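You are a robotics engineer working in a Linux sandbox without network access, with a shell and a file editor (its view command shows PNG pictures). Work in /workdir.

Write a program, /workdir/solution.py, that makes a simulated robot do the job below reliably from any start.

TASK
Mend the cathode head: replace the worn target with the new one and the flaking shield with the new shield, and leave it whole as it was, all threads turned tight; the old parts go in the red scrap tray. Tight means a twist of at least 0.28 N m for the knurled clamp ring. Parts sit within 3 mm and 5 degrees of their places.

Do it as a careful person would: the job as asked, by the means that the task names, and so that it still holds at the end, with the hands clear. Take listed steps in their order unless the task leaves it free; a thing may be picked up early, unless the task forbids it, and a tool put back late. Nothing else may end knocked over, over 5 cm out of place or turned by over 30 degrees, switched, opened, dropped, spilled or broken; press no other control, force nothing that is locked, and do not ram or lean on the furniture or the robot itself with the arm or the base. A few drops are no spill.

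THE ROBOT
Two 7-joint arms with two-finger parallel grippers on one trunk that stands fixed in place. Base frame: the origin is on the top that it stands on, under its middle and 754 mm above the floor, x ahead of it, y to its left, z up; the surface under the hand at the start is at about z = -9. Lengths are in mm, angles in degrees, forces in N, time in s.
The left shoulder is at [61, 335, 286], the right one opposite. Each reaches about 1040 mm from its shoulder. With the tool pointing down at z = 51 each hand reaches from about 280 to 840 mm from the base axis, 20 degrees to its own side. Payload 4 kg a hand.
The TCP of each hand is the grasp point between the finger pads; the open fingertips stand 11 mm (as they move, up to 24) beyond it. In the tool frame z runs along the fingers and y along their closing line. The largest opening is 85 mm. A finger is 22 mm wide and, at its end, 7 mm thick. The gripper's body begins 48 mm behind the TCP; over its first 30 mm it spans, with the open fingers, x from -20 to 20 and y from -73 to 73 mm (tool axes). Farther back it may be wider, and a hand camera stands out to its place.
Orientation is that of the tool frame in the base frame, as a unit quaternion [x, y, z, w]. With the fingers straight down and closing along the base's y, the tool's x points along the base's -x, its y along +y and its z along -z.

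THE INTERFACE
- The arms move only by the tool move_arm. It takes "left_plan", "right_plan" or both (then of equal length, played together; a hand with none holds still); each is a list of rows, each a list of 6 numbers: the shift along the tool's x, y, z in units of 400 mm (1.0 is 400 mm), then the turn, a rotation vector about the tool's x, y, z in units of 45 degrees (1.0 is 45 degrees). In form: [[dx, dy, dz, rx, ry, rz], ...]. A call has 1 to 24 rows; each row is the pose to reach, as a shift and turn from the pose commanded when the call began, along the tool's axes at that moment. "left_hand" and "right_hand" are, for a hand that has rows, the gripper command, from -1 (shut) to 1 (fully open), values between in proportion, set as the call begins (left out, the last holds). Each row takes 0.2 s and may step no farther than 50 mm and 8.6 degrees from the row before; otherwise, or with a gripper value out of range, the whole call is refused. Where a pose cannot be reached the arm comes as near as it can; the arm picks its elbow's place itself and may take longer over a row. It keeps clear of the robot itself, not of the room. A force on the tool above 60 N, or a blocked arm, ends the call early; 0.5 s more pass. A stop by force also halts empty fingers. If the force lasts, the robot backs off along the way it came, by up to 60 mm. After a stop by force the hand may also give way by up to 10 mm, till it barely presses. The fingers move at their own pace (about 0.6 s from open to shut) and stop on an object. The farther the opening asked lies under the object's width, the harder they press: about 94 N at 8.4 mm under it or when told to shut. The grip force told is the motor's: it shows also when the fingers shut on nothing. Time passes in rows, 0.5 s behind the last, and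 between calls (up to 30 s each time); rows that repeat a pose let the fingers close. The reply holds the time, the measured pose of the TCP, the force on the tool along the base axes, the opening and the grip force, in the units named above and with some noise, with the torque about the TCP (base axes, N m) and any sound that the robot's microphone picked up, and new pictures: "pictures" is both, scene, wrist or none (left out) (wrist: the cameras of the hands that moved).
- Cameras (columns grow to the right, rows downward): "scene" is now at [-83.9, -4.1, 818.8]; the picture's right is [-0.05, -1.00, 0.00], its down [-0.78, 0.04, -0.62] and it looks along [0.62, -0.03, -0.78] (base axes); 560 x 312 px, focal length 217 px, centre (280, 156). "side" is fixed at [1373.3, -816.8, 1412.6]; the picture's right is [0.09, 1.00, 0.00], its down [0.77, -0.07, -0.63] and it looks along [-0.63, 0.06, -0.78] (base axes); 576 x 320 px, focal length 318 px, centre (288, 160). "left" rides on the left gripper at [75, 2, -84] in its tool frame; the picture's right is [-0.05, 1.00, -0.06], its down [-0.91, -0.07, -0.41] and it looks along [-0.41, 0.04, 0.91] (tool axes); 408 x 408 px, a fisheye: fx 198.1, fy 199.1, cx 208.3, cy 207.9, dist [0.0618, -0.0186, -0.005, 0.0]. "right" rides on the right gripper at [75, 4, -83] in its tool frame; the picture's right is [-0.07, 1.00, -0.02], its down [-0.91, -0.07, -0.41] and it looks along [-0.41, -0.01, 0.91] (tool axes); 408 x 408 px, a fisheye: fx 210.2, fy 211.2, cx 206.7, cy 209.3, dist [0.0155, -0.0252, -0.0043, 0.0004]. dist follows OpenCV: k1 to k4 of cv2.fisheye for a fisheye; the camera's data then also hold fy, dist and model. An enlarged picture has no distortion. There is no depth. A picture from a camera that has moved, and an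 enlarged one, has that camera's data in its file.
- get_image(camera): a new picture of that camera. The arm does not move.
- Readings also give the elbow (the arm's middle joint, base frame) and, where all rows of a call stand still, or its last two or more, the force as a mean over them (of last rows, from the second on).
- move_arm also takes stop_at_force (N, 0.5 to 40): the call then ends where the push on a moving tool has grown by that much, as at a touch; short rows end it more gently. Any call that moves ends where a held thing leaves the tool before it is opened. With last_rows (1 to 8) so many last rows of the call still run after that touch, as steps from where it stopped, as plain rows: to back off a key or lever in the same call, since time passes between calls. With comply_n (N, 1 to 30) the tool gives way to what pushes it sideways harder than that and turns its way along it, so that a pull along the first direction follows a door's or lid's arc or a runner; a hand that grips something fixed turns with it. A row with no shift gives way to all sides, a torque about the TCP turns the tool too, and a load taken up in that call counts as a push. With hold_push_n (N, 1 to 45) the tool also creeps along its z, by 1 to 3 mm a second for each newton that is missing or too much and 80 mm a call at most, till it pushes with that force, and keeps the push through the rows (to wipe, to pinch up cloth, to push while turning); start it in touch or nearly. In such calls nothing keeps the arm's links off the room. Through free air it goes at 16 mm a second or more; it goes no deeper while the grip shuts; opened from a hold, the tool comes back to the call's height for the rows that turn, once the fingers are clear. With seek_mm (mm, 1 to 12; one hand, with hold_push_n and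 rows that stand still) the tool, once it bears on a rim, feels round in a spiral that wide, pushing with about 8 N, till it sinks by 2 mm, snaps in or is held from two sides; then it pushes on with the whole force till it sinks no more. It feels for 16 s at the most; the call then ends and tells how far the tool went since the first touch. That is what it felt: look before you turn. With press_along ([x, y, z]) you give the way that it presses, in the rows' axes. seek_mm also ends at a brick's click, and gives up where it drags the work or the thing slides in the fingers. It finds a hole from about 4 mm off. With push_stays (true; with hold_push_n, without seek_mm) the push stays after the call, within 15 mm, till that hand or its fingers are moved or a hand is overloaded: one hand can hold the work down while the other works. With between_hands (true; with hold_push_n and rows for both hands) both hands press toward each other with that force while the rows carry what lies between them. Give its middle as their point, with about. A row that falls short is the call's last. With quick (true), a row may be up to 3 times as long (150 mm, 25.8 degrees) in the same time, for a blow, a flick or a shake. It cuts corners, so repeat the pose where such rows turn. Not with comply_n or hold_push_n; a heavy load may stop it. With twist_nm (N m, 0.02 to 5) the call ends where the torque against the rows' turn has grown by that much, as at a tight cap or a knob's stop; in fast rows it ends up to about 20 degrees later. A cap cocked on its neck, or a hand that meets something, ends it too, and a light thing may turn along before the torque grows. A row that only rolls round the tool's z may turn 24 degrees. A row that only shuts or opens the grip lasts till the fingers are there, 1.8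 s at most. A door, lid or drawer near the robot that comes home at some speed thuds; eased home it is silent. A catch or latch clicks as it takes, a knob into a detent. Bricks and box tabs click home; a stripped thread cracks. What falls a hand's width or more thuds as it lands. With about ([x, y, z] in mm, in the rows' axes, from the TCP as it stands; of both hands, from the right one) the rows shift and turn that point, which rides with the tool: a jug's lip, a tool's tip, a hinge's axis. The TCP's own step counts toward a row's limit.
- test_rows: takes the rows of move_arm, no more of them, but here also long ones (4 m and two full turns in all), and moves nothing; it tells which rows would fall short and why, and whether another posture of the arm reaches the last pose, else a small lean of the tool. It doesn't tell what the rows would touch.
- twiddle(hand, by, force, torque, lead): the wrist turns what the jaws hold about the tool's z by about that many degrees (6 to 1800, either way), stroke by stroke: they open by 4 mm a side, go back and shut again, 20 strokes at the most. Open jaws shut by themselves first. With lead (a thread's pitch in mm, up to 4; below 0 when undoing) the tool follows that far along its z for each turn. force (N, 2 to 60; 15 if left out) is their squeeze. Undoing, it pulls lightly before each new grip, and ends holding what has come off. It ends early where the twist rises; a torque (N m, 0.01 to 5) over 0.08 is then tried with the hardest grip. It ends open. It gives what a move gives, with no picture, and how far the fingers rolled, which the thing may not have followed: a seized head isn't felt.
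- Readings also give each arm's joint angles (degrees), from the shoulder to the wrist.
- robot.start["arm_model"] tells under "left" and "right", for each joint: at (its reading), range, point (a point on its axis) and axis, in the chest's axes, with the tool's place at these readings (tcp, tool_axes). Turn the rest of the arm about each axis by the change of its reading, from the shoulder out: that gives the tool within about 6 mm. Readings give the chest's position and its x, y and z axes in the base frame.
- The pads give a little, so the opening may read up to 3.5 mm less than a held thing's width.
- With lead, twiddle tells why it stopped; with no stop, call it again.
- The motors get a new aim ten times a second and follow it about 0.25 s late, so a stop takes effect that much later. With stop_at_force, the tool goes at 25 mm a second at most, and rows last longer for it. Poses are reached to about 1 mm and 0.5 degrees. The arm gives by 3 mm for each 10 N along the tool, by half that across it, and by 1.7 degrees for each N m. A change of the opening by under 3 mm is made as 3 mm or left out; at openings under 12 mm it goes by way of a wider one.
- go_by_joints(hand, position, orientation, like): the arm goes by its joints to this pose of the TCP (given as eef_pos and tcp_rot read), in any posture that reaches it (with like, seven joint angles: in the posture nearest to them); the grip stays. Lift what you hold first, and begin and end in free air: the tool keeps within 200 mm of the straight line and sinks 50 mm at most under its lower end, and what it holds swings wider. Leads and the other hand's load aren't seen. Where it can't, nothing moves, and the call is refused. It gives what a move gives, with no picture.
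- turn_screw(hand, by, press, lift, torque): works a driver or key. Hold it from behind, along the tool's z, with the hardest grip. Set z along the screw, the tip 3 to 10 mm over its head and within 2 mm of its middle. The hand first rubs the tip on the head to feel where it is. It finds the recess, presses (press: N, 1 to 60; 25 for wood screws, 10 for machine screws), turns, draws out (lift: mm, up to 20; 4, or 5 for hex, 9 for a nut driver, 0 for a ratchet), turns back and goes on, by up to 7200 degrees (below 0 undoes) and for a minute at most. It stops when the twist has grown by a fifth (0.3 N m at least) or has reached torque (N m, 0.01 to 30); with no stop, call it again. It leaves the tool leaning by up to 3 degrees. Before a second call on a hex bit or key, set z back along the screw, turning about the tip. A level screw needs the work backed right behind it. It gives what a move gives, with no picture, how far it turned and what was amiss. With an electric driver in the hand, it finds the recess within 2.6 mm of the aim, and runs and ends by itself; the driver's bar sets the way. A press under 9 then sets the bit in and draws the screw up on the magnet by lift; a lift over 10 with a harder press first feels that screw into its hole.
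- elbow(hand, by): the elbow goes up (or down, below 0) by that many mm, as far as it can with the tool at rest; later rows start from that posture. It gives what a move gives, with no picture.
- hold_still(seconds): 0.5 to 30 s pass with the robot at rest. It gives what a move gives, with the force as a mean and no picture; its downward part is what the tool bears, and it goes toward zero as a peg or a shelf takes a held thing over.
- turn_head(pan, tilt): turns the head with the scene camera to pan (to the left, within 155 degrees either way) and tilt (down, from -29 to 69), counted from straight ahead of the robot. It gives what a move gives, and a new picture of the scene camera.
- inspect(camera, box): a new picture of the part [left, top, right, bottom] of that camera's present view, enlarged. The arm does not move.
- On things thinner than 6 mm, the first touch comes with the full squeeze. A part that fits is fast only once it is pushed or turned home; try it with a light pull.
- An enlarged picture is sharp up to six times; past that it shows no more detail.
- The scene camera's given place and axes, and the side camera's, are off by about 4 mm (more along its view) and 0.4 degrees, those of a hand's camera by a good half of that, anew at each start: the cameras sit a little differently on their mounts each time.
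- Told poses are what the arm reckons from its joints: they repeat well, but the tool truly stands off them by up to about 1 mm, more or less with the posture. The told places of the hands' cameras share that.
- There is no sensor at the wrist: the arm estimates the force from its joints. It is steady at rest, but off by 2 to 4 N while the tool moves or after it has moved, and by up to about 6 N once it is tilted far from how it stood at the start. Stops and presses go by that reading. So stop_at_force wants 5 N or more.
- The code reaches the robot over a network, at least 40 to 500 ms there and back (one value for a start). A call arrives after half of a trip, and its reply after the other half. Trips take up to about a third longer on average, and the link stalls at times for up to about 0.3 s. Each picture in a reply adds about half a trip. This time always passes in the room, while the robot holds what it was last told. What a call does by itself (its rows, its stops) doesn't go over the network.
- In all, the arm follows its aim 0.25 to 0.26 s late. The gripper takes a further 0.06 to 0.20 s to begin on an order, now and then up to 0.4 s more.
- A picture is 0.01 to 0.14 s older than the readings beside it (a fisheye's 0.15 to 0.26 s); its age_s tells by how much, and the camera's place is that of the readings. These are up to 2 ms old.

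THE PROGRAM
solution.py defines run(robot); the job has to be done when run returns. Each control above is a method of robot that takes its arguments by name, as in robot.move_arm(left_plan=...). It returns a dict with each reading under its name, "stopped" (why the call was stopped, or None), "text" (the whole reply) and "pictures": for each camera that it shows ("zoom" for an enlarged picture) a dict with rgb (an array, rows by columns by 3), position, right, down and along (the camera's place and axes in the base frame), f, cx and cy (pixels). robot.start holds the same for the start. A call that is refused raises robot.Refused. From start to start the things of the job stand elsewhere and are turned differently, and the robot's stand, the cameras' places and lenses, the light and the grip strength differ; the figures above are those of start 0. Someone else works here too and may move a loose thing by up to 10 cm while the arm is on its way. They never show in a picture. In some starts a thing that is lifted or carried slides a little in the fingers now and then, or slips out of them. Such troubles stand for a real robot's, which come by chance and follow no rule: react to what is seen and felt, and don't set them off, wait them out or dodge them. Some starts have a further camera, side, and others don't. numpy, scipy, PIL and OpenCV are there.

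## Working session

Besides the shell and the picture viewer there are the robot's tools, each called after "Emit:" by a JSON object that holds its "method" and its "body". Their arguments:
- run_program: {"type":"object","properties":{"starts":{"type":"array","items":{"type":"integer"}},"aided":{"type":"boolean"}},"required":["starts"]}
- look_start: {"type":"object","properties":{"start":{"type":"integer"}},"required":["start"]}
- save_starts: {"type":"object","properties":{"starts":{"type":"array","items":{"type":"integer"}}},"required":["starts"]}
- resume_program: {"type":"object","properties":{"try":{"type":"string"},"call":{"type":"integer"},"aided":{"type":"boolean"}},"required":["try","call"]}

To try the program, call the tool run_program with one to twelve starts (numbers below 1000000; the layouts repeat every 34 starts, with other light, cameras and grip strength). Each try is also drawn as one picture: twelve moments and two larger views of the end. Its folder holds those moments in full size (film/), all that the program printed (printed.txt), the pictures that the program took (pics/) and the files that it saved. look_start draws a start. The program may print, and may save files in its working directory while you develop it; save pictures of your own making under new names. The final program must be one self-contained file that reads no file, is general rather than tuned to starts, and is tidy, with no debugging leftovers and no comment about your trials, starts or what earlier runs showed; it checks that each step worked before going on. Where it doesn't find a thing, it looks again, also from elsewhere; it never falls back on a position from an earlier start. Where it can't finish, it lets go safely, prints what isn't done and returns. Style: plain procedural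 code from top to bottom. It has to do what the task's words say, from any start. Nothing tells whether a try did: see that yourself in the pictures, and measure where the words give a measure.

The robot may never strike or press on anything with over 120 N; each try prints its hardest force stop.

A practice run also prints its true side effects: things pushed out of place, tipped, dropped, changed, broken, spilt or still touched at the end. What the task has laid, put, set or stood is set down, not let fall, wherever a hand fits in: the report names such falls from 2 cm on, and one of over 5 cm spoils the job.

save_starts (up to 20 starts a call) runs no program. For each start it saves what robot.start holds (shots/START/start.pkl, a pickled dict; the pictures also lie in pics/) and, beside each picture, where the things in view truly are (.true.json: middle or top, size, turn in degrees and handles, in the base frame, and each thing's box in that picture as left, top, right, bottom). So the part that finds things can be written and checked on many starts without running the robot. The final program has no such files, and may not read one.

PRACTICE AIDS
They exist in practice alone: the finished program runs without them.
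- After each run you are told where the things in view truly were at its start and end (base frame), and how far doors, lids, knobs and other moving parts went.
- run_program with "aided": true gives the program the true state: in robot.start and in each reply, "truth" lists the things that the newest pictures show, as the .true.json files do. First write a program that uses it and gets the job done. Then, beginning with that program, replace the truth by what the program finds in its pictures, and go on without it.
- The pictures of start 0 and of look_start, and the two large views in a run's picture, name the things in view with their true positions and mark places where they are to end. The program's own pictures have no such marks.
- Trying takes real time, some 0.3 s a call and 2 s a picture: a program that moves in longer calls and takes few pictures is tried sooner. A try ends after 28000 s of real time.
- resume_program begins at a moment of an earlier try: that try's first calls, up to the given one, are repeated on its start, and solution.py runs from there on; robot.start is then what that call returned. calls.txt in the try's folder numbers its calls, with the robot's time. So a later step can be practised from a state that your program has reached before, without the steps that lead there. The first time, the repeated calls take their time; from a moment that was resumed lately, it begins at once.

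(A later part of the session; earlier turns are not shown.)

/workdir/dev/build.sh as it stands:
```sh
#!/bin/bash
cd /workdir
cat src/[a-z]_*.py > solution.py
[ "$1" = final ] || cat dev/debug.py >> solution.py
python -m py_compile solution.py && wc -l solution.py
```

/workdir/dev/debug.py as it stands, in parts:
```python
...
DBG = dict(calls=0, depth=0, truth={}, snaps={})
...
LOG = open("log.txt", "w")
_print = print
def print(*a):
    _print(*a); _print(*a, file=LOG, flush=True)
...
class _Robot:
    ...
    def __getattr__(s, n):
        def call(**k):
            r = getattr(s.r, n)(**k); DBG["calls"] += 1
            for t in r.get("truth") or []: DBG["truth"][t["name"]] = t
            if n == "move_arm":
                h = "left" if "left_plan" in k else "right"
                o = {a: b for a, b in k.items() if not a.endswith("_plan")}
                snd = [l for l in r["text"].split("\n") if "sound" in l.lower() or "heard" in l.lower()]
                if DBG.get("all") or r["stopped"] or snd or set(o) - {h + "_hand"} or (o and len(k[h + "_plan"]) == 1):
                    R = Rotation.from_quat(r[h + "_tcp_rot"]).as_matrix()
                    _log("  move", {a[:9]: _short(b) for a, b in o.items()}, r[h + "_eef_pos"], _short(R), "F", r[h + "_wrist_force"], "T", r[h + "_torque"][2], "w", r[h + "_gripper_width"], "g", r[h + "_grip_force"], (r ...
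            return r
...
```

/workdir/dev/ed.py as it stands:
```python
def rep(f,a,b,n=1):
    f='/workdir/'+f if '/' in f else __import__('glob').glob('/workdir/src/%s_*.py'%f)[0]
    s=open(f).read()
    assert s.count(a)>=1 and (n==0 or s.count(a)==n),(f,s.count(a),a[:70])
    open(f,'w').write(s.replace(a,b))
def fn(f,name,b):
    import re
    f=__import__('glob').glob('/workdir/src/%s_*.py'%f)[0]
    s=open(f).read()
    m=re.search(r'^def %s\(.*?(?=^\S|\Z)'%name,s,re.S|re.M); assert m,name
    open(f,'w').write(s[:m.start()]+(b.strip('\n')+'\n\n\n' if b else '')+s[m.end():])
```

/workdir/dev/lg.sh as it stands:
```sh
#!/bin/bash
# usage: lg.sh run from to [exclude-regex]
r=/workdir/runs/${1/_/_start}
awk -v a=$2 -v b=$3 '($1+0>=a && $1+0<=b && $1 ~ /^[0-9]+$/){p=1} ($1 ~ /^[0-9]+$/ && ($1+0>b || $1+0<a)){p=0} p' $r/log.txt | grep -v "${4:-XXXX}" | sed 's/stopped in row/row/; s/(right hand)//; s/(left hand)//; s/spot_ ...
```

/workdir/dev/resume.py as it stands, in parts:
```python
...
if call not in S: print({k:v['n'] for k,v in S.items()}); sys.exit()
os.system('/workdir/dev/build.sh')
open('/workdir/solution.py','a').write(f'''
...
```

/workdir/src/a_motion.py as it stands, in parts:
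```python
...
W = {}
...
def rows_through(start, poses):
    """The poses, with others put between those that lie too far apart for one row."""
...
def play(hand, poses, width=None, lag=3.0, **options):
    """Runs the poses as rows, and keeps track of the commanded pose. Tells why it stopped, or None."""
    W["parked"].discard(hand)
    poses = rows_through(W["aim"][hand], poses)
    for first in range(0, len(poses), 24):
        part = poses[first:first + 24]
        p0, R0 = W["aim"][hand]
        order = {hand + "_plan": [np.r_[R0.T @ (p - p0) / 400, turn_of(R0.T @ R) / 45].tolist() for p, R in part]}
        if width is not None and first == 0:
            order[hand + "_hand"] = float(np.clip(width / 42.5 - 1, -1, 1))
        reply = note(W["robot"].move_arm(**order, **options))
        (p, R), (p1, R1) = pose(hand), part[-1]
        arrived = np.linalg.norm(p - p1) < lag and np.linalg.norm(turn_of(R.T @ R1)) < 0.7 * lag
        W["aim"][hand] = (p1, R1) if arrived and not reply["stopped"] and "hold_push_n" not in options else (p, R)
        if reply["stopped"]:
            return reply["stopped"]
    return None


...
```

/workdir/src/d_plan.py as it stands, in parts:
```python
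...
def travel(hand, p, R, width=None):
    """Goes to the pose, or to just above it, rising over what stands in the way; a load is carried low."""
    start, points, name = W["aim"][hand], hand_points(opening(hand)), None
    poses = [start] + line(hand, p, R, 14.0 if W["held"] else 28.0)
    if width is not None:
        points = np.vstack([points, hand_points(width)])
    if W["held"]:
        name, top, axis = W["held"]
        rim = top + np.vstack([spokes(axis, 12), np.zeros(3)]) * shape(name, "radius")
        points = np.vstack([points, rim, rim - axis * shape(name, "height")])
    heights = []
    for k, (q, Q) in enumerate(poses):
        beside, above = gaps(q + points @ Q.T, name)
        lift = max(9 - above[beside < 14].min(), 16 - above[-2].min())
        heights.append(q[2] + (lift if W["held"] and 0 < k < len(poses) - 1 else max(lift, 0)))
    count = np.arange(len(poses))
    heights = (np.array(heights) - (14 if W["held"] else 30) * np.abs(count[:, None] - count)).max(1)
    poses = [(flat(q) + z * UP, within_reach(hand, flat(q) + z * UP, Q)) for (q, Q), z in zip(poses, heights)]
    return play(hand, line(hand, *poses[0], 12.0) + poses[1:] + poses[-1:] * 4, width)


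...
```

Emit:
{"method": "run_program", "body": {"starts": [38,7,15,33,5,31], "aided": true}}

```text
start 38: the program ran to its end; ended at 200 s after 80 calls; force stops 0; side effects: none; picture: runs/025_start38/film.png
truly, at the start (base frame, mm): cathode head middle [368.0, -174.0, 24.0], turned -78.0 degrees; new target middle [262.0, -22.0, 10.0], turned -180.0 degrees; knurled clamp ring middle [368.0, -174.0, 46.0], turned 65.0 degrees; new shield middle [182.0, -15.0, 23.0], turned 179.0 degrees; worn target middle [368.0, -174.0, 48.0], turned -78.0 degrees; flaking shield middle [368.0, -174.0, 39.0], turned -78.0 degrees; scrap tray top [348.0, -396.0, 9.0], turned 111.0 degrees; sputter head kit board middle [372.0, -179.0, 1.0], turned -81.0 degrees; sputter leaflet middle [640.0, -118.0, 134.0], turned -81.0 degrees; red scrap tray middle [348.0, -396.0, 14.0], turned 111.0 degrees; blue lab t-shirt middle [238.0, 313.0, 41.0], its own corners (two of the hem, then the upper outer ends) [[260.0, 222.0, 1.0], [218.0, 321.0, -1.0], [378.0, 253.0, 9.0], [190.0, 236.0, -2.0]], the middle of its top edge [253.0, 427.0, 2.0], 12% lying open
truly, at the end (base frame, mm): cathode head middle [369.0, -174.0, 24.0], turned -78.0 degrees; new target middle [262.0, -22.0, 10.0], turned -180.0 degrees; knurled clamp ring middle [369.0, -174.0, 46.0], turned 65.0 degrees; new shield middle [181.0, -15.0, 23.0], turned 179.0 degrees; worn target middle [369.0, -174.0, 48.0], turned -78.0 degrees; flaking shield middle [369.0, -424.0, 30.0], turned -36.0 degrees; scrap tray top [348.0, -396.0, 9.0], turned 111.0 degrees; red scrap tray middle [348.0, -396.0, 14.0], turned 111.0 degrees; sputter head kit board middle [373.0, -179.0, 1.0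], turned -81.0 degrees

start 7: the program ran to its end; ended at 180 s after 74 calls; force stops 0; side effects: sputter flaking is still touched; picture: runs/025_start7/film.png
truly, at the start (base frame, mm): cathode head middle [303.0, -362.0, 23.0], turned -74.0 degrees; new target middle [195.0, -245.0, 7.0], turned -95.0 degrees; knurled clamp ring middle [303.0, -362.0, 44.0], turned -74.0 degrees; new shield middle [183.0, -176.0, 24.0], turned 98.0 degrees; worn target middle [303.0, -362.0, 47.0], turned -74.0 degrees; flaking shield middle [303.0, -362.0, 38.0], turned -74.0 degrees; scrap tray top [252.0, -596.0, 6.0], turned 97.0 degrees; sputter leaflet middle [561.0, -389.0, 117.0], turned -91.0 degrees; sputter head kit board middle [303.0, -376.0, -2.0], turned -92.0 degrees; blue lab t-shirt middle [247.0, 122.0, 38.0], its own corners (two of the hem, then the upper outer ends) [[254.0, 28.0, -2.0], [228.0, 133.0, -4.0], [375.0, 39.0, 6.0], [186.0, 53.0, -5.0]], the middle of its top edge [281.0, 232.0, -1.0], 12% lying open; red scrap tray middle [252.0, -596.0, 12.0], turned 97.0 degrees
truly, at the end (base frame, mm): cathode head middle [303.0, -362.0, 23.0], turned -74.0 degrees; new target middle [195.0, -245.0, 7.0], turned -95.0 degrees; knurled clamp ring middle [303.0, -362.0, 44.0], turned -74.0 degrees; new shield middle [183.0, -176.0, 24.0], turned 98.0 degrees; worn target middle [303.0, -362.0, 47.0], turned -74.0 degrees; flaking shield middle [292.0, -551.0, 52.0], turned -43.0 degrees; scrap tray top [252.0, -596.0, 6.0], turned 97.0 degrees; red scrap tray middle [252.0, -596.0, 12.0], turned 97.0 degrees; sputter head kit board middle [303.0, -377.0, -2.0], turned -92.0 degrees; sputter leaflet middle [561.0, -389.0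, 117.0], turned -91.0 degrees
Traceback (most recent call last):
  File "solution.py", line 1350, in run
    try: _run(_Robot(robot))
         ~~~~^^^^^^^^^^^^^^^
  File "solution.py", line 1359, in _run
    persist(scrap, "flaking shield")
    ~~~~~~~^^^^^^^^^^^^^^^^^^^^^^^^^
  File "solution.py", line 1347, in persist
    return _persist(step, *a)
  File "solution.py", line 671, in persist
    return step(*arguments)
  File "solution.py", line 1310, in g
    try: r = f(*a, **k)
             ~^^^^^^^^^
  File "solution.py", line 1046, in scrap
    move_part(name, "board" if name in W["clinging"] else "tray")
    ~~~~~~~~~^^^^^^^^^^^^^^^^^^^^^^^^^^^^^^^^^^^^^^^^^^^^^^^^^^^^
  File "solution.py", line 1310, in g
    try: r = f(*a, **k)
             ~^^^^^^^^^
  File "solution.py", line 1023, in move_part
    set_down(hand, goal)
    ~~~~~~~~^^^^^^^^^^^^
  File "solution.py", line 1310, in g
    try: r = f(*a, **k)
             ~^^^^^^^^^
  File "solution.py", line 1028, in set_down
    go(hand, p - 18 * UP, R, step=2.5, stop_at_force=6)
    ~~^^^^^^^^^^^^^^^^^^^^^^^^^^^^^^^^^^^^^^^^^^^^^^^^^
  File "solution.py", line 169, in go
    return play(hand, poses + poses[-1:] * rest, width, **options)
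  File "solution.py", line 144, in play
    reply = note(W["robot"].move_arm(**order, **options))
                 ~~~~~~~~~~~~~~~~~~~^^^^^^^^^^^^^^^^^^^^
  File "solution.py", line 1330, in call
    r = getattr(s.r, n)(**k); DBG["calls"] += 1
Refused: row 1 steps farther than a row can; nothing moved

start 15: the program ran to its end; ended at 193 s after 86 calls; force stops 0; side effects: none; picture: runs/025_start15/film.png
truly, at the start (base frame, mm): cathode head middle [306.0, -240.0, 26.0], turned -94.0 degrees; new target middle [308.0, -109.0, 10.0], turned -138.0 degrees; knurled clamp ring middle [306.0, -240.0, 48.0], turned 28.0 degrees; new shield middle [225.0, -124.0, 27.0], turned 158.0 degrees; worn target middle [306.0, -240.0, 50.0], turned -94.0 degrees; flaking shield middle [306.0, -240.0, 42.0], turned -94.0 degrees; scrap tray top [322.0, -411.0, 8.0], turned -80.0 degrees; sputter leaflet middle [621.0, -214.0, 125.0], turned -88.0 degrees; red scrap tray middle [322.0, -411.0, 14.0], turned -80.0 degrees; sputter head kit board middle [358.0, -213.0, 0.0], turned -89.0 degrees
truly, at the end (base frame, mm): cathode head middle [306.0, -242.0, 26.0], turned -95.0 degrees; new target middle [308.0, -110.0, 10.0], turned -138.0 degrees; knurled clamp ring middle [306.0, -242.0, 48.0], turned 27.0 degrees; new shield middle [225.0, -124.0, 27.0], turned 158.0 degrees; worn target middle [306.0, -242.0, 50.0], turned -95.0 degrees; flaking shield middle [339.0, -445.0, 31.0], turned -50.0 degrees; scrap tray top [322.0, -412.0, 8.0], turned -80.0 degrees; red scrap tray middle [322.0, -412.0, 14.0], turned -80.0 degrees; sputter head kit board middle [358.0, -214.0, 0.0], turned -89.0 degrees

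start 33: the program ran to its end; ended at 222 s after 86 calls; force stops 0; side effects: none; picture: runs/025_start33/film.png
truly, at the start (base frame, mm): cathode head middle [396.0, -175.0, 22.0], turned -72.0 degrees; new target middle [288.0, 61.0, 7.0], turned 98.0 degrees; knurled clamp ring middle [396.0, -175.0, 43.0], turned -72.0 degrees; new shield middle [194.0, 26.0, 20.0], turned -38.0 degrees; worn target middle [396.0, -175.0, 45.0], turned -72.0 degrees; flaking shield middle [396.0, -175.0, 37.0], turned -72.0 degrees; scrap tray top [297.0, -346.0, 6.0], turned 95.0 degrees; sputter leaflet middle [608.0, -179.0, 121.0], turned -92.0 degrees; red scrap tray middle [297.0, -346.0, 13.0], turned 95.0 degrees; sputter head kit board middle [349.0, -144.0, -2.0], turned -93.0 degrees
truly, at the end (base frame, mm): cathode head middle [396.0, -175.0, 22.0], turned -72.0 degrees; new target middle [288.0, 61.0, 7.0], turned 98.0 degrees; knurled clamp ring middle [396.0, -175.0, 43.0], turned -72.0 degrees; new shield middle [194.0, 26.0, 20.0], turned -38.0 degrees; worn target middle [396.0, -175.0, 45.0], turned -72.0 degrees; flaking shield middle [315.0, -388.0, 27.0], turned -25.0 degrees; scrap tray top [297.0, -346.0, 6.0], turned 95.0 degrees; red scrap tray middle [297.0, -346.0, 13.0], turned 95.0 degrees

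start 5: the program ran to its end; ended at 200 s after 79 calls; force stops 0; side effects: none; picture: runs/025_start5/film.png
truly, at the start (base frame, mm): cathode head middle [667.0, 119.0, 21.0], turned -3.0 degrees; new target middle [477.0, -35.0, 3.0], turned -160.0 degrees; knurled clamp ring middle [667.0, 119.0, 44.0], turned -102.0 degrees; new shield middle [553.0, 53.0, 22.0], turned -13.0 degrees; worn target middle [667.0, 119.0, 46.0], turned -3.0 degrees; flaking shield middle [667.0, 119.0, 37.0], turned -3.0 degrees; scrap tray top [860.0, 163.0, 3.0], turned -159.0 degrees; sputter leaflet middle [586.0, 421.0, 125.0], turned 15.0 degrees; sputter head kit board middle [650.0, 157.0, -5.0], turned 14.0 degrees; blue lab t-shirt middle [177.0, -3.0, 35.0], its own corners (two of the hem, then the upper outer ends) [[267.0, 25.0, -5.0], [171.0, -24.0, -7.0], [228.0, 140.0, 3.0], [257.0, -46.0, -7.0]], the middle of its top edge [62.0, 5.0, -4.0], 12% lying open
truly, at the end (base frame, mm): cathode head middle [668.0, 120.0, 21.0], turned -3.0 degrees; new target middle [477.0, -35.0, 3.0], turned -160.0 degrees; knurled clamp ring middle [668.0, 120.0, 44.0], turned -102.0 degrees; new shield middle [553.0, 53.0, 22.0], turned -13.0 degrees; worn target middle [668.0, 120.0, 46.0], turned -3.0 degrees; flaking shield middle [890.0, 169.0, 26.0], turned -50.0 degrees; scrap tray top [860.0, 163.0, 3.0], turned -159.0 degrees; sputter leaflet middle [586.0, 421.0, 125.0], turned 15.0 degrees; sputter head kit board middle [651.0, 157.0, -5.0], turned 14.0 degrees; red scrap tray middle [860.0, 163.0, 9.0], turned -159.0 degrees

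start 31: the program ran to its end; ended at 180 s after 81 calls; force stops 0; side effects: none; picture: runs/025_start31/film.png
truly, at the start (base frame, mm): cathode head middle [713.0, 41.0, 24.0], turned 16.0 degrees; new target middle [462.0, 60.0, 8.0], turned -166.0 degrees; knurled clamp ring middle [713.0, 41.0, 46.0], turned 16.0 degrees; new shield middle [659.0, -73.0, 25.0], turned -58.0 degrees; worn target middle [713.0, 41.0, 49.0], turned 16.0 degrees; flaking shield middle [713.0, 41.0, 40.0], turned 16.0 degrees; scrap tray top [917.0, 42.0, 6.0], turned 177.0 degrees; blue lab t-shirt middle [200.0, -26.0, 39.0], its own corners (two of the hem, then the upper outer ends) [[292.0, -11.0, -2.0], [190.0, -46.0, -4.0], [270.0, 108.0, 7.0], [273.0, -81.0, -4.0]], the middle of its top edge [87.0, -3.0, 0.0], 12% lying open; sputter leaflet middle [679.0, 335.0, 130.0], turned 5.0 degrees; sputter head kit board middle [700.0, 71.0, -1.0], turned 5.0 degrees
truly, at the end (base frame, mm): cathode head middle [714.0, 41.0, 24.0], turned 16.0 degrees; new target middle [462.0, 60.0, 8.0], turned -166.0 degrees; knurled clamp ring middle [714.0, 41.0, 46.0], turned 16.0 degrees; new shield middle [659.0, -73.0, 25.0], turned -58.0 degrees; worn target middle [714.0, 41.0, 49.0], turned 16.0 degrees; flaking shield middle [950.0, 30.0, 29.0], turned -33.0 degrees; scrap tray top [917.0, 43.0, 6.0], turned 177.0 degrees; sputter leaflet middle [679.0, 335.0, 130.0], turned 5.0 degrees; sputter head kit board middle [700.0, 71.0, -1.0], turned 5.0 degrees
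```

```bash
cd /workdir && W=230 dev/lg.sh 025_7 62 100 "plan_grip\|sight" | head -22; for s in 38 7 15 33 5 31; do echo == $s; grep -A16 "> pull_off" runs/025_start$s/log.txt | sed -n '6,16p' | sed 's/  */ /g' | cut -c1-190; done
```

```text
 62 156 flaking shield [358.92 -218.24 47.51] 40 -> True [358.58 -218.39 47.54] tilt 2.0 q [1.0] TRUE [359.0, -218.0] [2.0, 46.0] tilt 0 yaw 17.0
 62 156 > move_part flaking shield tray
 62 156 > fetch right flaking shield tray
 63 156 move {'right_han': '0.66'} [358.0, -218.8, 90.7] R(az21,lean3.0) F [-1.1, 0.3, 0.3] T -0.07 w 70.5 g 0.0 
 64 162 flaking shield [358.58 -218.39 47.54] 16 -> True [359.18 -218.21 47.66] tilt 0.2 q [1.0] TRUE [359.0, -218.0] [2.0, 46.0] tilt 0 yaw 17.0
 65 162 move {} [359.2, -218.5, 71.6] R(az21,lean2.8) F [-1.1, -0.2, -0.1] T 0.24 w 70.5 g 0.0 
 66 164 move {'stop_at_f': '8'} [359.7, -217.8, 41.2] R(az21,lean2.8) F [0.4, -1.3, -0.7] T 0.0 w 70.5 g 0.0 
 67 166 move {'right_han': '0.18'} [359.6, -217.6, 41.5] R(az21,lean2.8) F [-0.1, -1.0, -0.5] T 0.0 w 57.6 g 86.7 
 68 168 move {} [359.9, -217.3, 56.9] R(az21,lean2.8) F [-1.2, 0.1, -1.1] T -0.16 w 57.6 g 86.7 
 69 170 measure_hold right -> True (flaking shield,[-1.15 -0.3 -6.3 ],[-0.04 0. -1. ]) q [0.77] w 57.6
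 69 170 > set_down right tray
 70 170 move {} [294.9, -530.9, 68.9] R(az-36,lean2.3) F [0.3, 0.3, -1.7] T -0.06 w 57.6 g 86.9 
 71 176 move {} [292.1, -549.2, 69.1] R(az-39,lean2.5) F [-2.5, 0.4, -0.2] T -0.16 w 57.6 g 86.2 
 72 178 measure_hold right -> True (flaking shield,[-1.27 -0.09 -6.14],[-0.04 0. -1. ]) q [0.79] w 57.6
 73 178 move {'stop_at_f': '6'} [292.7, -551.2, 68.6] R(az-39,lean2.2) F [-0.8, -2.1, -0.8] T -0.13 w 57.6 g 87.3 
Traceback (most recent call last):
 File "solution.py", line 1350, in run
 try: _run(_Robot(robot))
 ~~~~^^^^^^^^^^^^^^^
 File "solution.py", line 1359, in _run
 persist(scrap, "flaking shield")
 ~~~~~~~^^^^^^^^^^^^^^^^^^^^^^^^^
== 38
 40 107 move {} [341.5, -126.2, 45.0] R(az32,lean37.7) F [0.6, 1.5, 1.4] T -0.16 w 0.0 g 27.1 
 41 109 move {'stop_at_f': '6'} [341.0, -126.5, 40.3] R(az32,lean37.7) F [0.2, 1.2, 3.6] T -0.05 w 0.0 g 27.0 stopped in row 4 (left hand): the force on the tool changed by as much as was as
 42 110 move {'hold_push': '42', 'push_stay': 'True', 'press_alo': '(-0.00,-0.62,0.79)'} [341.0, -126.1, 38.8] R(az32,lean39.3) F [-6.1, 14.5, 43.8] T -0.25 w 0.0 g 27.2 
 42 112 pin_head left -> ([ 340.77 -126.97 54.9 ],[ 340.77 -126.97 54.9 ],[ 340.77 -126.97 54.9 ],[298.85 -58.79 173.34]) 
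 43 112 move {} [368.5, -173.8, 62.0] R(az-58,lean0.5) F [0.1, 1.3, -0.4] T 0.13 w 55.6 g 33.1 heard: pop
 44 115 move {} [368.6, -173.7, 79.8] R(az-58,lean0.4) F [0.4, 1.4, -2.6] T 0.1 w 55.6 g 33.0 
 45 117 move {} [341.5, -127.3, 39.1] R(az32,lean38.2) F [0.9, 3.7, 12.9] T -0.05 w 0.0 g 27.4 
 46 119 move {} [340.2, -127.0, 49.1] R(az32,lean37.7) F [1.0, 1.8, -0.2] T -0.37 w 0.0 g 27.5 
 47 120 move {} [341.4, -127.4, 55.5] R(az32,lean37.7) F [0.1, 2.3, -1.1] T -0.42 w 0.0 g 27.3 
 48 122 move {} [298.8, -58.1, 173.5] R(az32,lean37.7) F [3.6, 1.0, -0.5] T -0.42 w 0.0 g 27.2 
 49 127 move {} [298.3, -57.8, 380.6] R(az32,lean37.7) F [1.5, 1.3, -0.5] T -0.36 w 0.0 g 27.5 
== 7
 40 102 move {} [281.7, -309.0, 44.9] R(az19,lean37.9) F [-1.9, 2.0, 1.4] T 0.25 w 0.0 g 65.1 
 41 104 move {'stop_at_f': '6'} [283.4, -309.9, 39.2] R(az19,lean37.9) F [-0.8, 3.3, 2.1] T 0.17 w 0.0 g 64.4 stopped in row 6 (left hand): the force on the tool changed by as much as was as
 42 106 move {'hold_push': '42', 'push_stay': 'True', 'press_alo': '(-0.00,-0.62,0.79)'} [283.3, -310.4, 38.6] R(az19,lean39.5) F [-7.8, 22.8, 41.2] T 0.26 w 0.0 g 64.7 
 42 108 pin_head left -> ([ 284.49 -310.18 54.38],[ 284.49 -310.18 54.38],[ 284.49 -310.18 54.38],[ 258.01 -234.65 172.83]) 
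 43 108 move {} [303.3, -363.0, 61.5] R(az-71,lean0.1) F [-1.0, -2.5, -1.1] T -0.16 w 57.6 g 87.1 heard: pop
 44 110 move {} [302.9, -363.1, 79.5] R(az-71,lean0.1) F [-0.2, -2.1, -0.8] T -0.34 w 57.6 g 87.2 
 45 112 move {} [283.7, -310.9, 38.9] R(az19,lean38.6) F [-5.4, 11.6, 20.8] T 0.18 w 0.0 g 64.4 
 46 114 move {} [285.3, -309.6, 41.4] R(az19,lean37.9) F [-1.5, 3.1, 1.3] T 0.06 w 0.0 g 64.5 
 47 115 move {} [284.5, -310.0, 54.7] R(az19,lean37.8) F [-1.5, 2.5, 1.0] T 0.21 w 0.0 g 64.6 
 48 117 move {} [257.9, -234.0, 172.5] R(az19,lean37.9) F [-0.7, 3.0, 1.5] T 0.01 w 0.0 g 64.7 
 49 122 move {} [253.8, -225.2, 379.2] R(az19,lean38.1) F [-1.7, 1.7, 1.0] T 0.21 w 0.0 g 65.0 
== 15
 40 99 move {} [303.8, -183.9, 50.1] R(az3,lean38.2) F [1.5, -0.2, -4.2] T -0.14 w 0.0 g 60.3 
 41 100 move {'stop_at_f': '6'} [304.2, -183.7, 42.2] R(az3,lean38.0) F [1.3, -0.9, -3.9] T -0.03 w 0.0 g 60.6 stopped in row 8 (left hand): the force on the tool changed by as much as was a
 42 103 move {'hold_push': '42', 'push_stay': 'True', 'press_alo': '(-0.00,-0.62,0.79)'} [304.0, -183.7, 41.2] R(az3,lean39.4) F [-5.6, 14.7, 41.7] T 0.2 w 0.0 g 59.9 
 42 105 pin_head left -> ([ 302.23 -182.77 56.79],[ 302.23 -182.77 56.79],[ 302.23 -182.77 56.79],[ 297.58 -102.87 175.23]) 
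 43 105 move {} [305.6, -240.1, 63.4] R(az-66,lean0.3) F [0.1, 0.8, -0.6] T 0.02 w 59.2 g 83.7 
 44 107 move {} [305.9, -239.4, 66.5] R(az-67,lean0.1) F [0.1, 1.1, -1.4] T 0.09 w 59.2 g 84.6 
 45 109 move {} [305.9, -239.7, 69.5] R(az-67,lean0.2) F [-0.1, 0.3, -1.8] T 0.14 w 59.2 g 83.6 
 46 111 move {} [305.8, -240.0, 72.4] R(az-67,lean0.3) F [-0.5, 1.3, -2.5] T 0.1 w 59.2 g 83.8 
 47 113 move {} [305.5, -240.0, 75.4] R(az-66,lean0.3) F [0.1, 1.7, -1.9] T 0.11 w 59.2 g 83.4 
 48 115 move {} [305.4, -240.0, 78.9] R(az-67,lean0.1) F [-0.2, 1.2, -2.5] T 0.1 w 59.2 g 84.2 
 49 117 move {} [305.8, -240.1, 81.7] R(az-66,lean0.3) F [-0.7, -0.9, -1.6] T 0.02 w 59.2 g 84.0 
== 33
 40 113 move {} [366.6, -130.9, 46.9] R(az34,lean38.8) F [0.0, 2.7, 0.3] T -0.08 w 0.0 g 54.6 
 41 115 move {'stop_at_f': '6'} [366.6, -131.0, 38.6] R(az33,lean38.6) F [-0.3, 1.7, 1.1] T -0.1 w 0.0 g 54.3 stopped in row 7 (left hand): the force on the tool changed by as much as was as
 42 117 move {'hold_push': '42', 'push_stay': 'True', 'press_alo': '(-0.00,-0.62,0.79)'} [366.2, -130.9, 37.9] R(az34,lean40.1) F [-10.4, 14.8, 43.1] T 0.0 w 0.0 g 54.6 
 42 119 pin_head left -> ([ 365.69 -129.46 54.01],[ 365.69 -129.46 54.01],[ 365.69 -129.46 54.01],[321.35 -62.83 172.45]) 
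 43 119 move {} [396.5, -174.6, 58.4] R(az-57,lean0.3) F [0.8, -0.9, -0.7] T -0.01 w 56.2 g 67.3 heard: pop
 44 122 move {} [396.5, -174.5, 77.2] R(az-57,lean0.3) F [-0.4, -1.0, -1.4] T -0.11 w 56.2 g 66.6 
 45 124 move {} [366.7, -131.3, 38.3] R(az34,lean39.1) F [-3.2, 3.4, 12.0] T 0.03 w 0.0 g 54.2 
 46 126 move {} [366.2, -128.1, 48.1] R(az33,lean38.6) F [0.9, 2.0, -0.4] T -0.12 w 0.0 g 54.1 
 47 128 move {} [365.1, -129.6, 54.4] R(az33,lean38.5) F [0.5, 2.1, 1.1] T -0.23 w 0.0 g 53.8 
 48 130 move {} [321.7, -63.1, 173.2] R(az33,lean38.5) F [0.2, 0.6, 0.3] T 0.0 w 0.0 g 54.4 
 49 135 move {} [321.5, -64.2, 380.5] R(az33,lean38.5) F [-0.3, 2.0, 0.5] T -0.14 w 0.0 g 54.2 
== 5
 40 109 move {} [633.7, 73.9, 42.1] R(az-33,lean38.0) F [-1.1, 0.5, 0.1] T -0.23 w 0.0 g 61.9 
 41 111 move {'stop_at_f': '6'} [633.5, 74.2, 37.1] R(az-33,lean38.2) F [-1.2, 0.2, 1.5] T -0.09 w 0.0 g 62.5 stopped in row 7 (right hand): the force on the tool changed by as much as was a
 42 113 move {'hold_push': '42', 'push_stay': 'True', 'press_alo': '(-0.00,0.62,0.79)'} [635.3, 75.6, 35.6] R(az-33,lean39.1) F [-14.4, -9.2, 41.3] T -0.06 w 0.0 g 61.9 
 42 115 pin_head right -> ([636.04 72.4 50.35],[636.04 72.4 50.35],[636.04 72.4 50.35],[591.9 5.64 168.79]) 
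 43 115 move {} [667.5, 119.9, 58.7] R(az37,lean0.2) F [0.6, 0.6, -0.1] T 0.0 w 60.1 g 76.4 heard: pop
 44 117 move {} [667.1, 119.5, 76.2] R(az37,lean0.2) F [2.1, 0.1, -0.5] T -0.04 w 60.1 g 75.9 
 45 120 move {} [636.3, 75.9, 35.8] R(az-33,lean38.9) F [-5.5, 1.2, 20.3] T -0.05 w 0.0 g 62.1 
 46 122 move {} [634.9, 68.8, 37.1] R(az-33,lean38.1) F [-0.3, 3.2, 2.7] T -0.04 w 0.0 g 62.3 
 47 124 move {} [636.1, 70.9, 47.9] R(az-33,lean37.9) F [-0.5, -0.2, -1.5] T -0.05 w 0.0 g 62.0 
 48 125 move {} [591.4, 4.5, 167.1] R(az-33,lean37.9) F [-1.0, 1.7, -0.6] T 0.04 w 0.0 g 61.8 
 49 130 move {} [559.0, -16.2, 377.1] R(az-33,lean37.9) F [-0.5, 1.1, -1.2] T 0.03 w 0.0 g 62.7 
== 31
 40 94 move {} [661.6, 13.9, 45.7] R(az-60,lean37.9) F [-2.3, -2.8, 0.5] T 0.11 w 0.0 g 51.2 
 41 96 move {'stop_at_f': '6'} [661.2, 13.8, 40.6] R(az-60,lean37.9) F [-0.2, -1.9, 3.5] T 0.17 w 0.0 g 50.6 stopped in row 5 (right hand): the force on the tool changed by as much as was as
 42 98 move {'hold_push': '42', 'push_stay': 'True', 'press_alo': '(-0.00,0.62,0.79)'} [662.4, 14.4, 40.0] R(az-60,lean39.4) F [-18.7, -13.0, 42.3] T 0.29 w 0.0 g 50.9 
 42 100 pin_head right -> ([663.79 12.61 53.13],[663.79 12.61 53.13],[663.79 12.61 53.13],[594.18 -26.89 171.57]) 
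 43 100 move {} [713.4, 41.1, 62.2] R(az29,lean0.5) F [0.3, 0.7, -0.7] T -0.17 w 60.1 g 62.7 heard: pop
 44 102 move {} [713.0, 41.1, 80.3] R(az29,lean0.4) F [0.3, 0.5, -2.9] T 0.03 w 60.1 g 62.6 
 45 104 move {} [663.1, 14.8, 40.1] R(az-60,lean39.0) F [-9.7, -4.9, 24.3] T 0.2 w 0.0 g 51.5 
 46 105 move {} [663.4, 12.9, 40.3] R(az-60,lean38.0) F [-4.0, 1.0, 6.5] T -0.03 w 0.0 g 50.9 
 47 106 move {} [664.7, 10.0, 50.3] R(az-60,lean37.9) F [-1.5, -1.0, -2.0] T -0.07 w 0.0 g 51.2 
 48 108 move {} [593.4, -26.9, 171.4] R(az-60,lean37.9) F [-1.1, -3.4, 1.3] T 0.13 w 0.0 g 51.3 
 49 113 move {} [571.7, -38.4, 378.7] R(az-60,lean37.9) F [-0.5, -3.6, 2.2] T 0.31 w 0.0 g 51.5 
```

```bash
cd /workdir && cat > solution.py <<'E'
def run(robot):
    print(robot.start["text"][:1500])
    print(robot.start["arm_model"]["right"]["range"] if "arm_model" in robot.start else None)
    print(robot.test_rows(right_plan=[[0.02,0.1,0,0,0,0],[0.04,0.2,0,0,0,0]])["text"])
E
```

```text
(no output)
```

Emit:
{"method": "resume_program", "body": {"try": "025_start7", "call": 71}}

```text
start 7: the program ran to its end; ended at 178 s after 1 calls; force stops 0; side effects: sputter flaking is still touched; picture: runs/026_start7/film.png
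truly, at the start (base frame, mm): cathode head middle [303.0, -362.0, 23.0], turned -74.0 degrees; new target middle [195.0, -245.0, 7.0], turned -95.0 degrees; knurled clamp ring middle [303.0, -362.0, 44.0], turned -74.0 degrees; new shield middle [183.0, -176.0, 24.0], turned 98.0 degrees; worn target middle [303.0, -362.0, 47.0], turned -74.0 degrees; flaking shield middle [303.0, -362.0, 38.0], turned -74.0 degrees; scrap tray top [252.0, -596.0, 6.0], turned 97.0 degrees; sputter leaflet middle [561.0, -389.0, 117.0], turned -91.0 degrees; sputter head kit board middle [303.0, -376.0, -2.0], turned -92.0 degrees; blue lab t-shirt middle [247.0, 122.0, 38.0], its own corners (two of the hem, then the upper outer ends) [[254.0, 28.0, -2.0], [228.0, 133.0, -4.0], [375.0, 39.0, 6.0], [186.0, 53.0, -5.0]], the middle of its top edge [281.0, 232.0, -1.0], 12% lying open; red scrap tray middle [252.0, -596.0, 12.0], turned 97.0 degrees
truly, at the end (base frame, mm): cathode head middle [303.0, -362.0, 23.0], turned -74.0 degrees; new target middle [195.0, -245.0, 7.0], turned -95.0 degrees; knurled clamp ring middle [303.0, -362.0, 44.0], turned -74.0 degrees; new shield middle [183.0, -176.0, 24.0], turned 98.0 degrees; worn target middle [303.0, -362.0, 47.0], turned -74.0 degrees; flaking shield middle [291.0, -549.0, 52.0], turned -43.0 degrees; scrap tray top [252.0, -596.0, 6.0], turned 97.0 degrees; red scrap tray middle [252.0, -596.0, 12.0], turned 97.0 degrees; sputter head kit board middle [303.0, -377.0, -2.0], turned -92.0 degrees; sputter leaflet middle [561.0, -389.0, 117.0], turned -91.0 degrees
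time_s: 178.0
left_eef_pos: [330.8, 518.9, 479.1]
left_tcp_rot: [0.953, 0.302, 0.0, 0.002]
left_wrist_force: [1.1, 1.2, 0.5]
left_torque: [-0.21, 0.2, 0.1]
left_gripper_width: 0.0
left_grip_force: 64.5
left_joint angles: [-34.3, 3.6, 1.2, 71.1, -0.3, 105.3, 0.1]
left_elbow: [78.8, 348.9, 706.1]
right_eef_pos: [292.1, -549.0, 69.1]
right_tcp_rot: [0.942, -0.335, -0.02, -0.007]
right_wrist_force: [-2.5, 0.4, -0.2]
right_torque: [0.12, -0.14, -0.16]
right_gripper_width: 57.6
right_grip_force: 86.9
right_joint angles: [-175.3, -68.6, -86.1, 124.9, -67.7, 81.4, 79.7]
right_elbow: [452.0, -286.9, 434.1]
right hand out of reach, approached as far as the arm can: row 2 (row 2: joint 1 at its end (1 is at the shoulder); short by 9.0 mm and 2.0 degrees)
right joints allow a turn about the tool's z of: [250.0, -100.0]
chest position: [-0.0, 0.2, 285.8]
chest axes: [[1.0, 0.0, 0.0], [0.0, 1.0, 0.0], [0.0, 0.0, 1.0]]
head pan, tilt: [-8.0, 56.0]
[[-175.0, 175.0], [-126.0, 126.0], [-175.0, 175.0], [2.0, 145.0], [-175.0, 175.0], [-117.0, 117.0], [-175.0, 175.0]]
right hand would fall short: row 1, 2 (row 1: joint 1 at its end (1 is at the shoulder); short by 39.0 mm and 0.0 degrees; another posture of the arm reaches the last pose)
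```

```bash
cd /workdir && cat > /tmp/e3.py <<'E'
import sys; sys.path.insert(0,'/workdir/dev')
from ed import *
rep('a','''    poses = rows_through(W["aim"][hand], poses)
    for first in range(0, len(poses), 24):
        part = poses[first:first + 24]
        p0, R0 = W["aim"][hand]
''','''    while poses:
        (p0, R0), poses = W["aim"][hand], rows_through(W["aim"][hand], poses)
        part, poses = poses[:24], poses[24:]
''')
rep('a','if width is not None and first == 0:','if width is not None:')
rep('dev/debug.py','''            if n == "move_arm":
''','''            if n in ("move_arm", "go_by_joints"):
                h = k.get("hand") or ("left" if "left_plan" in k else "right")
                _print(DBG["calls"], h, r[h + "_joint angles"], r[h + "_eef_pos"], r[h + "_elbow"], "SHORT" if "out of reach" in r["text"] else "", file=JOINTS, flush=True)
            if n == "move_arm":
''')
rep('dev/debug.py','''_print = print
''','''JOINTS = open("joints.txt", "w")
_print = print
''')
E
python /tmp/e3.py && dev/build.sh
```

```text
1356 solution.py
```

Emit:
{"method": "run_program", "body": {"starts": [41,47,49,27,67,40], "aided": true}}

```text
start 41: the program ran to its end; ended at 467 s after 251 calls; force stops 0; side effects: none; picture: runs/027_start41/film.png
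truly, at the start (base frame, mm): cathode head middle [303.0, -362.0, 23.0], turned -74.0 degrees; new target middle [195.0, -245.0, 7.0], turned -95.0 degrees; knurled clamp ring middle [303.0, -362.0, 44.0], turned -74.0 degrees; new shield middle [183.0, -176.0, 24.0], turned 98.0 degrees; worn target middle [303.0, -362.0, 47.0], turned -74.0 degrees; flaking shield middle [303.0, -362.0, 38.0], turned -74.0 degrees; scrap tray top [252.0, -596.0, 6.0], turned 97.0 degrees; sputter leaflet middle [561.0, -389.0, 117.0], turned -91.0 degrees; sputter head kit board middle [303.0, -376.0, -2.0], turned -92.0 degrees; red scrap tray middle [252.0, -596.0, 12.0], turned 97.0 degrees; blue lab t-shirt middle [247.0, 122.0, 38.0], its own corners (two of the hem, then the upper outer ends) [[254.0, 28.0, -2.0], [228.0, 133.0, -4.0], [375.0, 39.0, 6.0], [186.0, 53.0, -5.0]], the middle of its top edge [281.0, 232.0, -1.0], 12% lying open
truly, at the end (base frame, mm): cathode head middle [305.0, -361.0, 23.0], turned -73.0 degrees; new target middle [306.0, -362.0, 47.0], turned -179.0 degrees; knurled clamp ring middle [305.0, -361.0, 44.0], turned -38.0 degrees; new shield middle [305.0, -361.0, 38.0], turned 39.0 degrees; worn target middle [218.0, -545.0, 11.0], turned -103.0 degrees; flaking shield middle [273.0, -639.0, 28.0], turned -122.0 degrees; scrap tray top [252.0, -596.0, 6.0], turned 97.0 degrees
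The new parts are on and the old ones in the tray. The clamp ring bore 0.77 N m.

start 47: the program ran to its end; ended at 498 s after 277 calls; force stops 0; side effects: none; picture: runs/027_start47/film.png
truly, at the start (base frame, mm): cathode head middle [335.0, -310.0, 21.0], turned -103.0 degrees; new target middle [169.0, -302.0, -2.0], turned 94.0 degrees; knurled clamp ring middle [335.0, -310.0, 43.0], turned -103.0 degrees; new shield middle [199.0, -157.0, 19.0], turned -2.0 degrees; worn target middle [335.0, -310.0, 45.0], turned -103.0 degrees; flaking shield middle [335.0, -310.0, 36.0], turned -103.0 degrees; scrap tray top [364.0, -508.0, 4.0], turned 95.0 degrees; red scrap tray middle [364.0, -508.0, 10.0], turned 95.0 degrees; sputter head kit board middle [374.0, -306.0, -4.0], turned -84.0 degrees; sputter leaflet middle [638.0, -308.0, 132.0], turned -84.0 degrees; blue lab t-shirt middle [266.0, 192.0, 36.0], its own corners (two of the hem, then the upper outer ends) [[284.0, 100.0, -4.0], [246.0, 201.0, -6.0], [402.0, 125.0, 4.0], [214.0, 118.0, -7.0]], the middle of its top edge [287.0, 306.0, -3.0], 12% lying open
truly, at the end (base frame, mm): cathode head middle [335.0, -309.0, 21.0], turned -103.0 degrees; new target middle [335.0, -309.0, 45.0], turned 83.0 degrees; knurled clamp ring middle [335.0, -309.0, 43.0], turned -155.0 degrees; new shield middle [335.0, -309.0, 36.0], turned -63.0 degrees; worn target middle [339.0, -457.0, 9.0], turned -147.0 degrees; flaking shield middle [382.0, -550.0, 26.0], turned -142.0 degrees; scrap tray top [365.0, -508.0, 4.0], turned 95.0 degrees
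The new parts are on and the old ones in the tray. The clamp ring bore 0.80 N m.

start 49: the program ran to its end; ended at 435 s after 242 calls; force stops 0; side effects: none; picture: runs/027_start49/film.png
truly, at the start (base frame, mm): cathode head middle [306.0, -240.0, 26.0], turned -95.0 degrees; new target middle [308.0, -109.0, 10.0], turned -138.0 degrees; knurled clamp ring middle [306.0, -240.0, 48.0], turned 27.0 degrees; new shield middle [225.0, -124.0, 27.0], turned 157.0 degrees; worn target middle [306.0, -240.0, 50.0], turned -95.0 degrees; flaking shield middle [306.0, -240.0, 42.0], turned -95.0 degrees; scrap tray top [321.0, -411.0, 8.0], turned -80.0 degrees; sputter head kit board middle [358.0, -213.0, 0.0], turned -89.0 degrees; red scrap tray middle [321.0, -411.0, 14.0], turned -80.0 degrees; sputter leaflet middle [621.0, -214.0, 125.0], turned -88.0 degrees; blue lab t-shirt middle [286.0, 284.0, 40.0], its own corners (two of the hem, then the upper outer ends) [[297.0, 190.0, 0.0], [267.0, 294.0, -2.0], [417.0, 207.0, 8.0], [229.0, 213.0, -2.0]], the middle of its top edge [316.0, 395.0, 1.0], 12% lying open
truly, at the end (base frame, mm): cathode head middle [306.0, -241.0, 26.0], turned -95.0 degrees; new target middle [306.0, -241.0, 50.0], turned -160.0 degrees; knurled clamp ring middle [306.0, -241.0, 48.0], turned -171.0 degrees; new shield middle [306.0, -241.0, 42.0], turned 126.0 degrees; worn target middle [287.0, -373.0, 14.0], turned -141.0 degrees; flaking shield middle [342.0, -443.0, 31.0], turned -136.0 degrees; scrap tray top [321.0, -411.0, 8.0], turned -80.0 degrees
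The new parts are on and the old ones in the tray. The clamp ring bore 0.67 N m.

start 27: the program ran to its end; ended at 490 s after 268 calls; force stops 0; side effects: none; picture: runs/027_start27/film.png
truly, at the start (base frame, mm): cathode head middle [686.0, 234.0, 20.0], turned 7.0 degrees; new target middle [662.0, 95.0, 6.0], turned -129.0 degrees; knurled clamp ring middle [686.0, 234.0, 41.0], turned -85.0 degrees; new shield middle [562.0, 18.0, 21.0], turned -178.0 degrees; worn target middle [686.0, 234.0, 43.0], turned 7.0 degrees; flaking shield middle [686.0, 234.0, 35.0], turned 7.0 degrees; scrap tray top [890.0, 192.0, 4.0], turned -177.0 degrees; sputter leaflet middle [622.0, 466.0, 129.0], turned 13.0 degrees; sputter head kit board middle [663.0, 196.0, -3.0], turned 14.0 degrees; blue lab t-shirt middle [186.0, 16.0, 37.0], its own corners (two of the hem, then the upper outer ends) [[275.0, 46.0, -3.0], [180.0, -5.0, -5.0], [232.0, 160.0, 5.0], [267.0, -25.0, -6.0]], the middle of its top edge [71.0, 20.0, -2.0], 12% lying open
truly, at the end (base frame, mm): cathode head middle [687.0, 234.0, 20.0], turned -2.0 degrees; new target middle [687.0, 233.0, 43.0], turned -126.0 degrees; knurled clamp ring middle [687.0, 234.0, 41.0], turned 134.0 degrees; new shield middle [687.0, 234.0, 35.0], turned -155.0 degrees; worn target middle [848.0, 219.0, 10.0], turned 53.0 degrees; flaking shield middle [921.0, 173.0, 25.0], turned 6.0 degrees; scrap tray top [891.0, 192.0, 4.0], turned -177.0 degrees
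The new parts are on and the old ones in the tray. The clamp ring bore 0.47 N m.

start 67: the program ran to its end; ended at 488 s after 264 calls; force stops 0; side effects: none; picture: runs/027_start67/film.png
truly, at the start (base frame, mm): cathode head middle [396.0, -175.0, 22.0], turned -72.0 degrees; new target middle [288.0, 61.0, 7.0], turned 98.0 degrees; knurled clamp ring middle [396.0, -175.0, 43.0], turned -72.0 degrees; new shield middle [194.0, 26.0, 20.0], turned -38.0 degrees; worn target middle [396.0, -175.0, 45.0], turned -72.0 degrees; flaking shield middle [396.0, -175.0, 37.0], turned -72.0 degrees; scrap tray top [297.0, -346.0, 6.0], turned 95.0 degrees; sputter leaflet middle [608.0, -179.0, 121.0], turned -92.0 degrees; red scrap tray middle [297.0, -346.0, 13.0], turned 95.0 degrees; sputter head kit board middle [349.0, -144.0, -2.0], turned -93.0 degrees
truly, at the end (base frame, mm): cathode head middle [396.0, -175.0, 22.0], turned -73.0 degrees; new target middle [397.0, -175.0, 45.0], turned 63.0 degrees; knurled clamp ring middle [396.0, -175.0, 43.0], turned 102.0 degrees; new shield middle [396.0, -175.0, 37.0], turned -97.0 degrees; worn target middle [267.0, -301.0, 11.0], turned -89.0 degrees; flaking shield middle [311.0, -388.0, 27.0], turned -110.0 degrees; scrap tray top [297.0, -345.0, 6.0], turned 95.0 degrees
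The new parts are on and the old ones in the tray. The clamp ring bore 0.76 N m.

start 40: the program ran to its end; ended at 567 s after 301 calls; force stops 0; side effects: none; picture: runs/027_start40/film.png
truly, at the start (base frame, mm): cathode head middle [688.0, 115.0, 23.0], turned -3.0 degrees; new target middle [535.0, 4.0, 8.0], turned 33.0 degrees; new shield middle [479.0, 47.0, 24.0], turned 105.0 degrees; worn target middle [688.0, 115.0, 47.0], turned -3.0 degrees; flaking shield middle [688.0, 115.0, 38.0], turned -3.0 degrees; scrap tray top [867.0, 147.0, 7.0], turned -176.0 degrees; sputter leaflet middle [608.0, 408.0, 135.0], turned 11.0 degrees; sputter head kit board middle [665.0, 141.0, -1.0], turned 11.0 degrees; blue lab t-shirt middle [179.0, -13.0, 39.0], its own corners (two of the hem, then the upper outer ends) [[269.0, 13.0, -1.0], [172.0, -34.0, -3.0], [233.0, 129.0, 7.0], [258.0, -58.0, -4.0]], the middle of its top edge [64.0, -3.0, 0.0], 12% lying open
truly, at the end (base frame, mm): cathode head middle [689.0, 114.0, 23.0], turned -4.0 degrees; new target middle [689.0, 114.0, 47.0], turned 48.0 degrees; knurled clamp ring middle [689.0, 114.0, 44.0], turned 141.0 degrees; new shield middle [689.0, 114.0, 38.0], turned 120.0 degrees; worn target middle [815.0, 171.0, 12.0], turned 48.0 degrees; flaking shield middle [914.0, 132.0, 29.0], turned -54.0 degrees; scrap tray top [868.0, 147.0, 7.0], turned -176.0 degrees
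Trying again: the flaking shield still holds on to the head
The new parts are on and the old ones in the tray. The clamp ring bore 0.70 N m.
```

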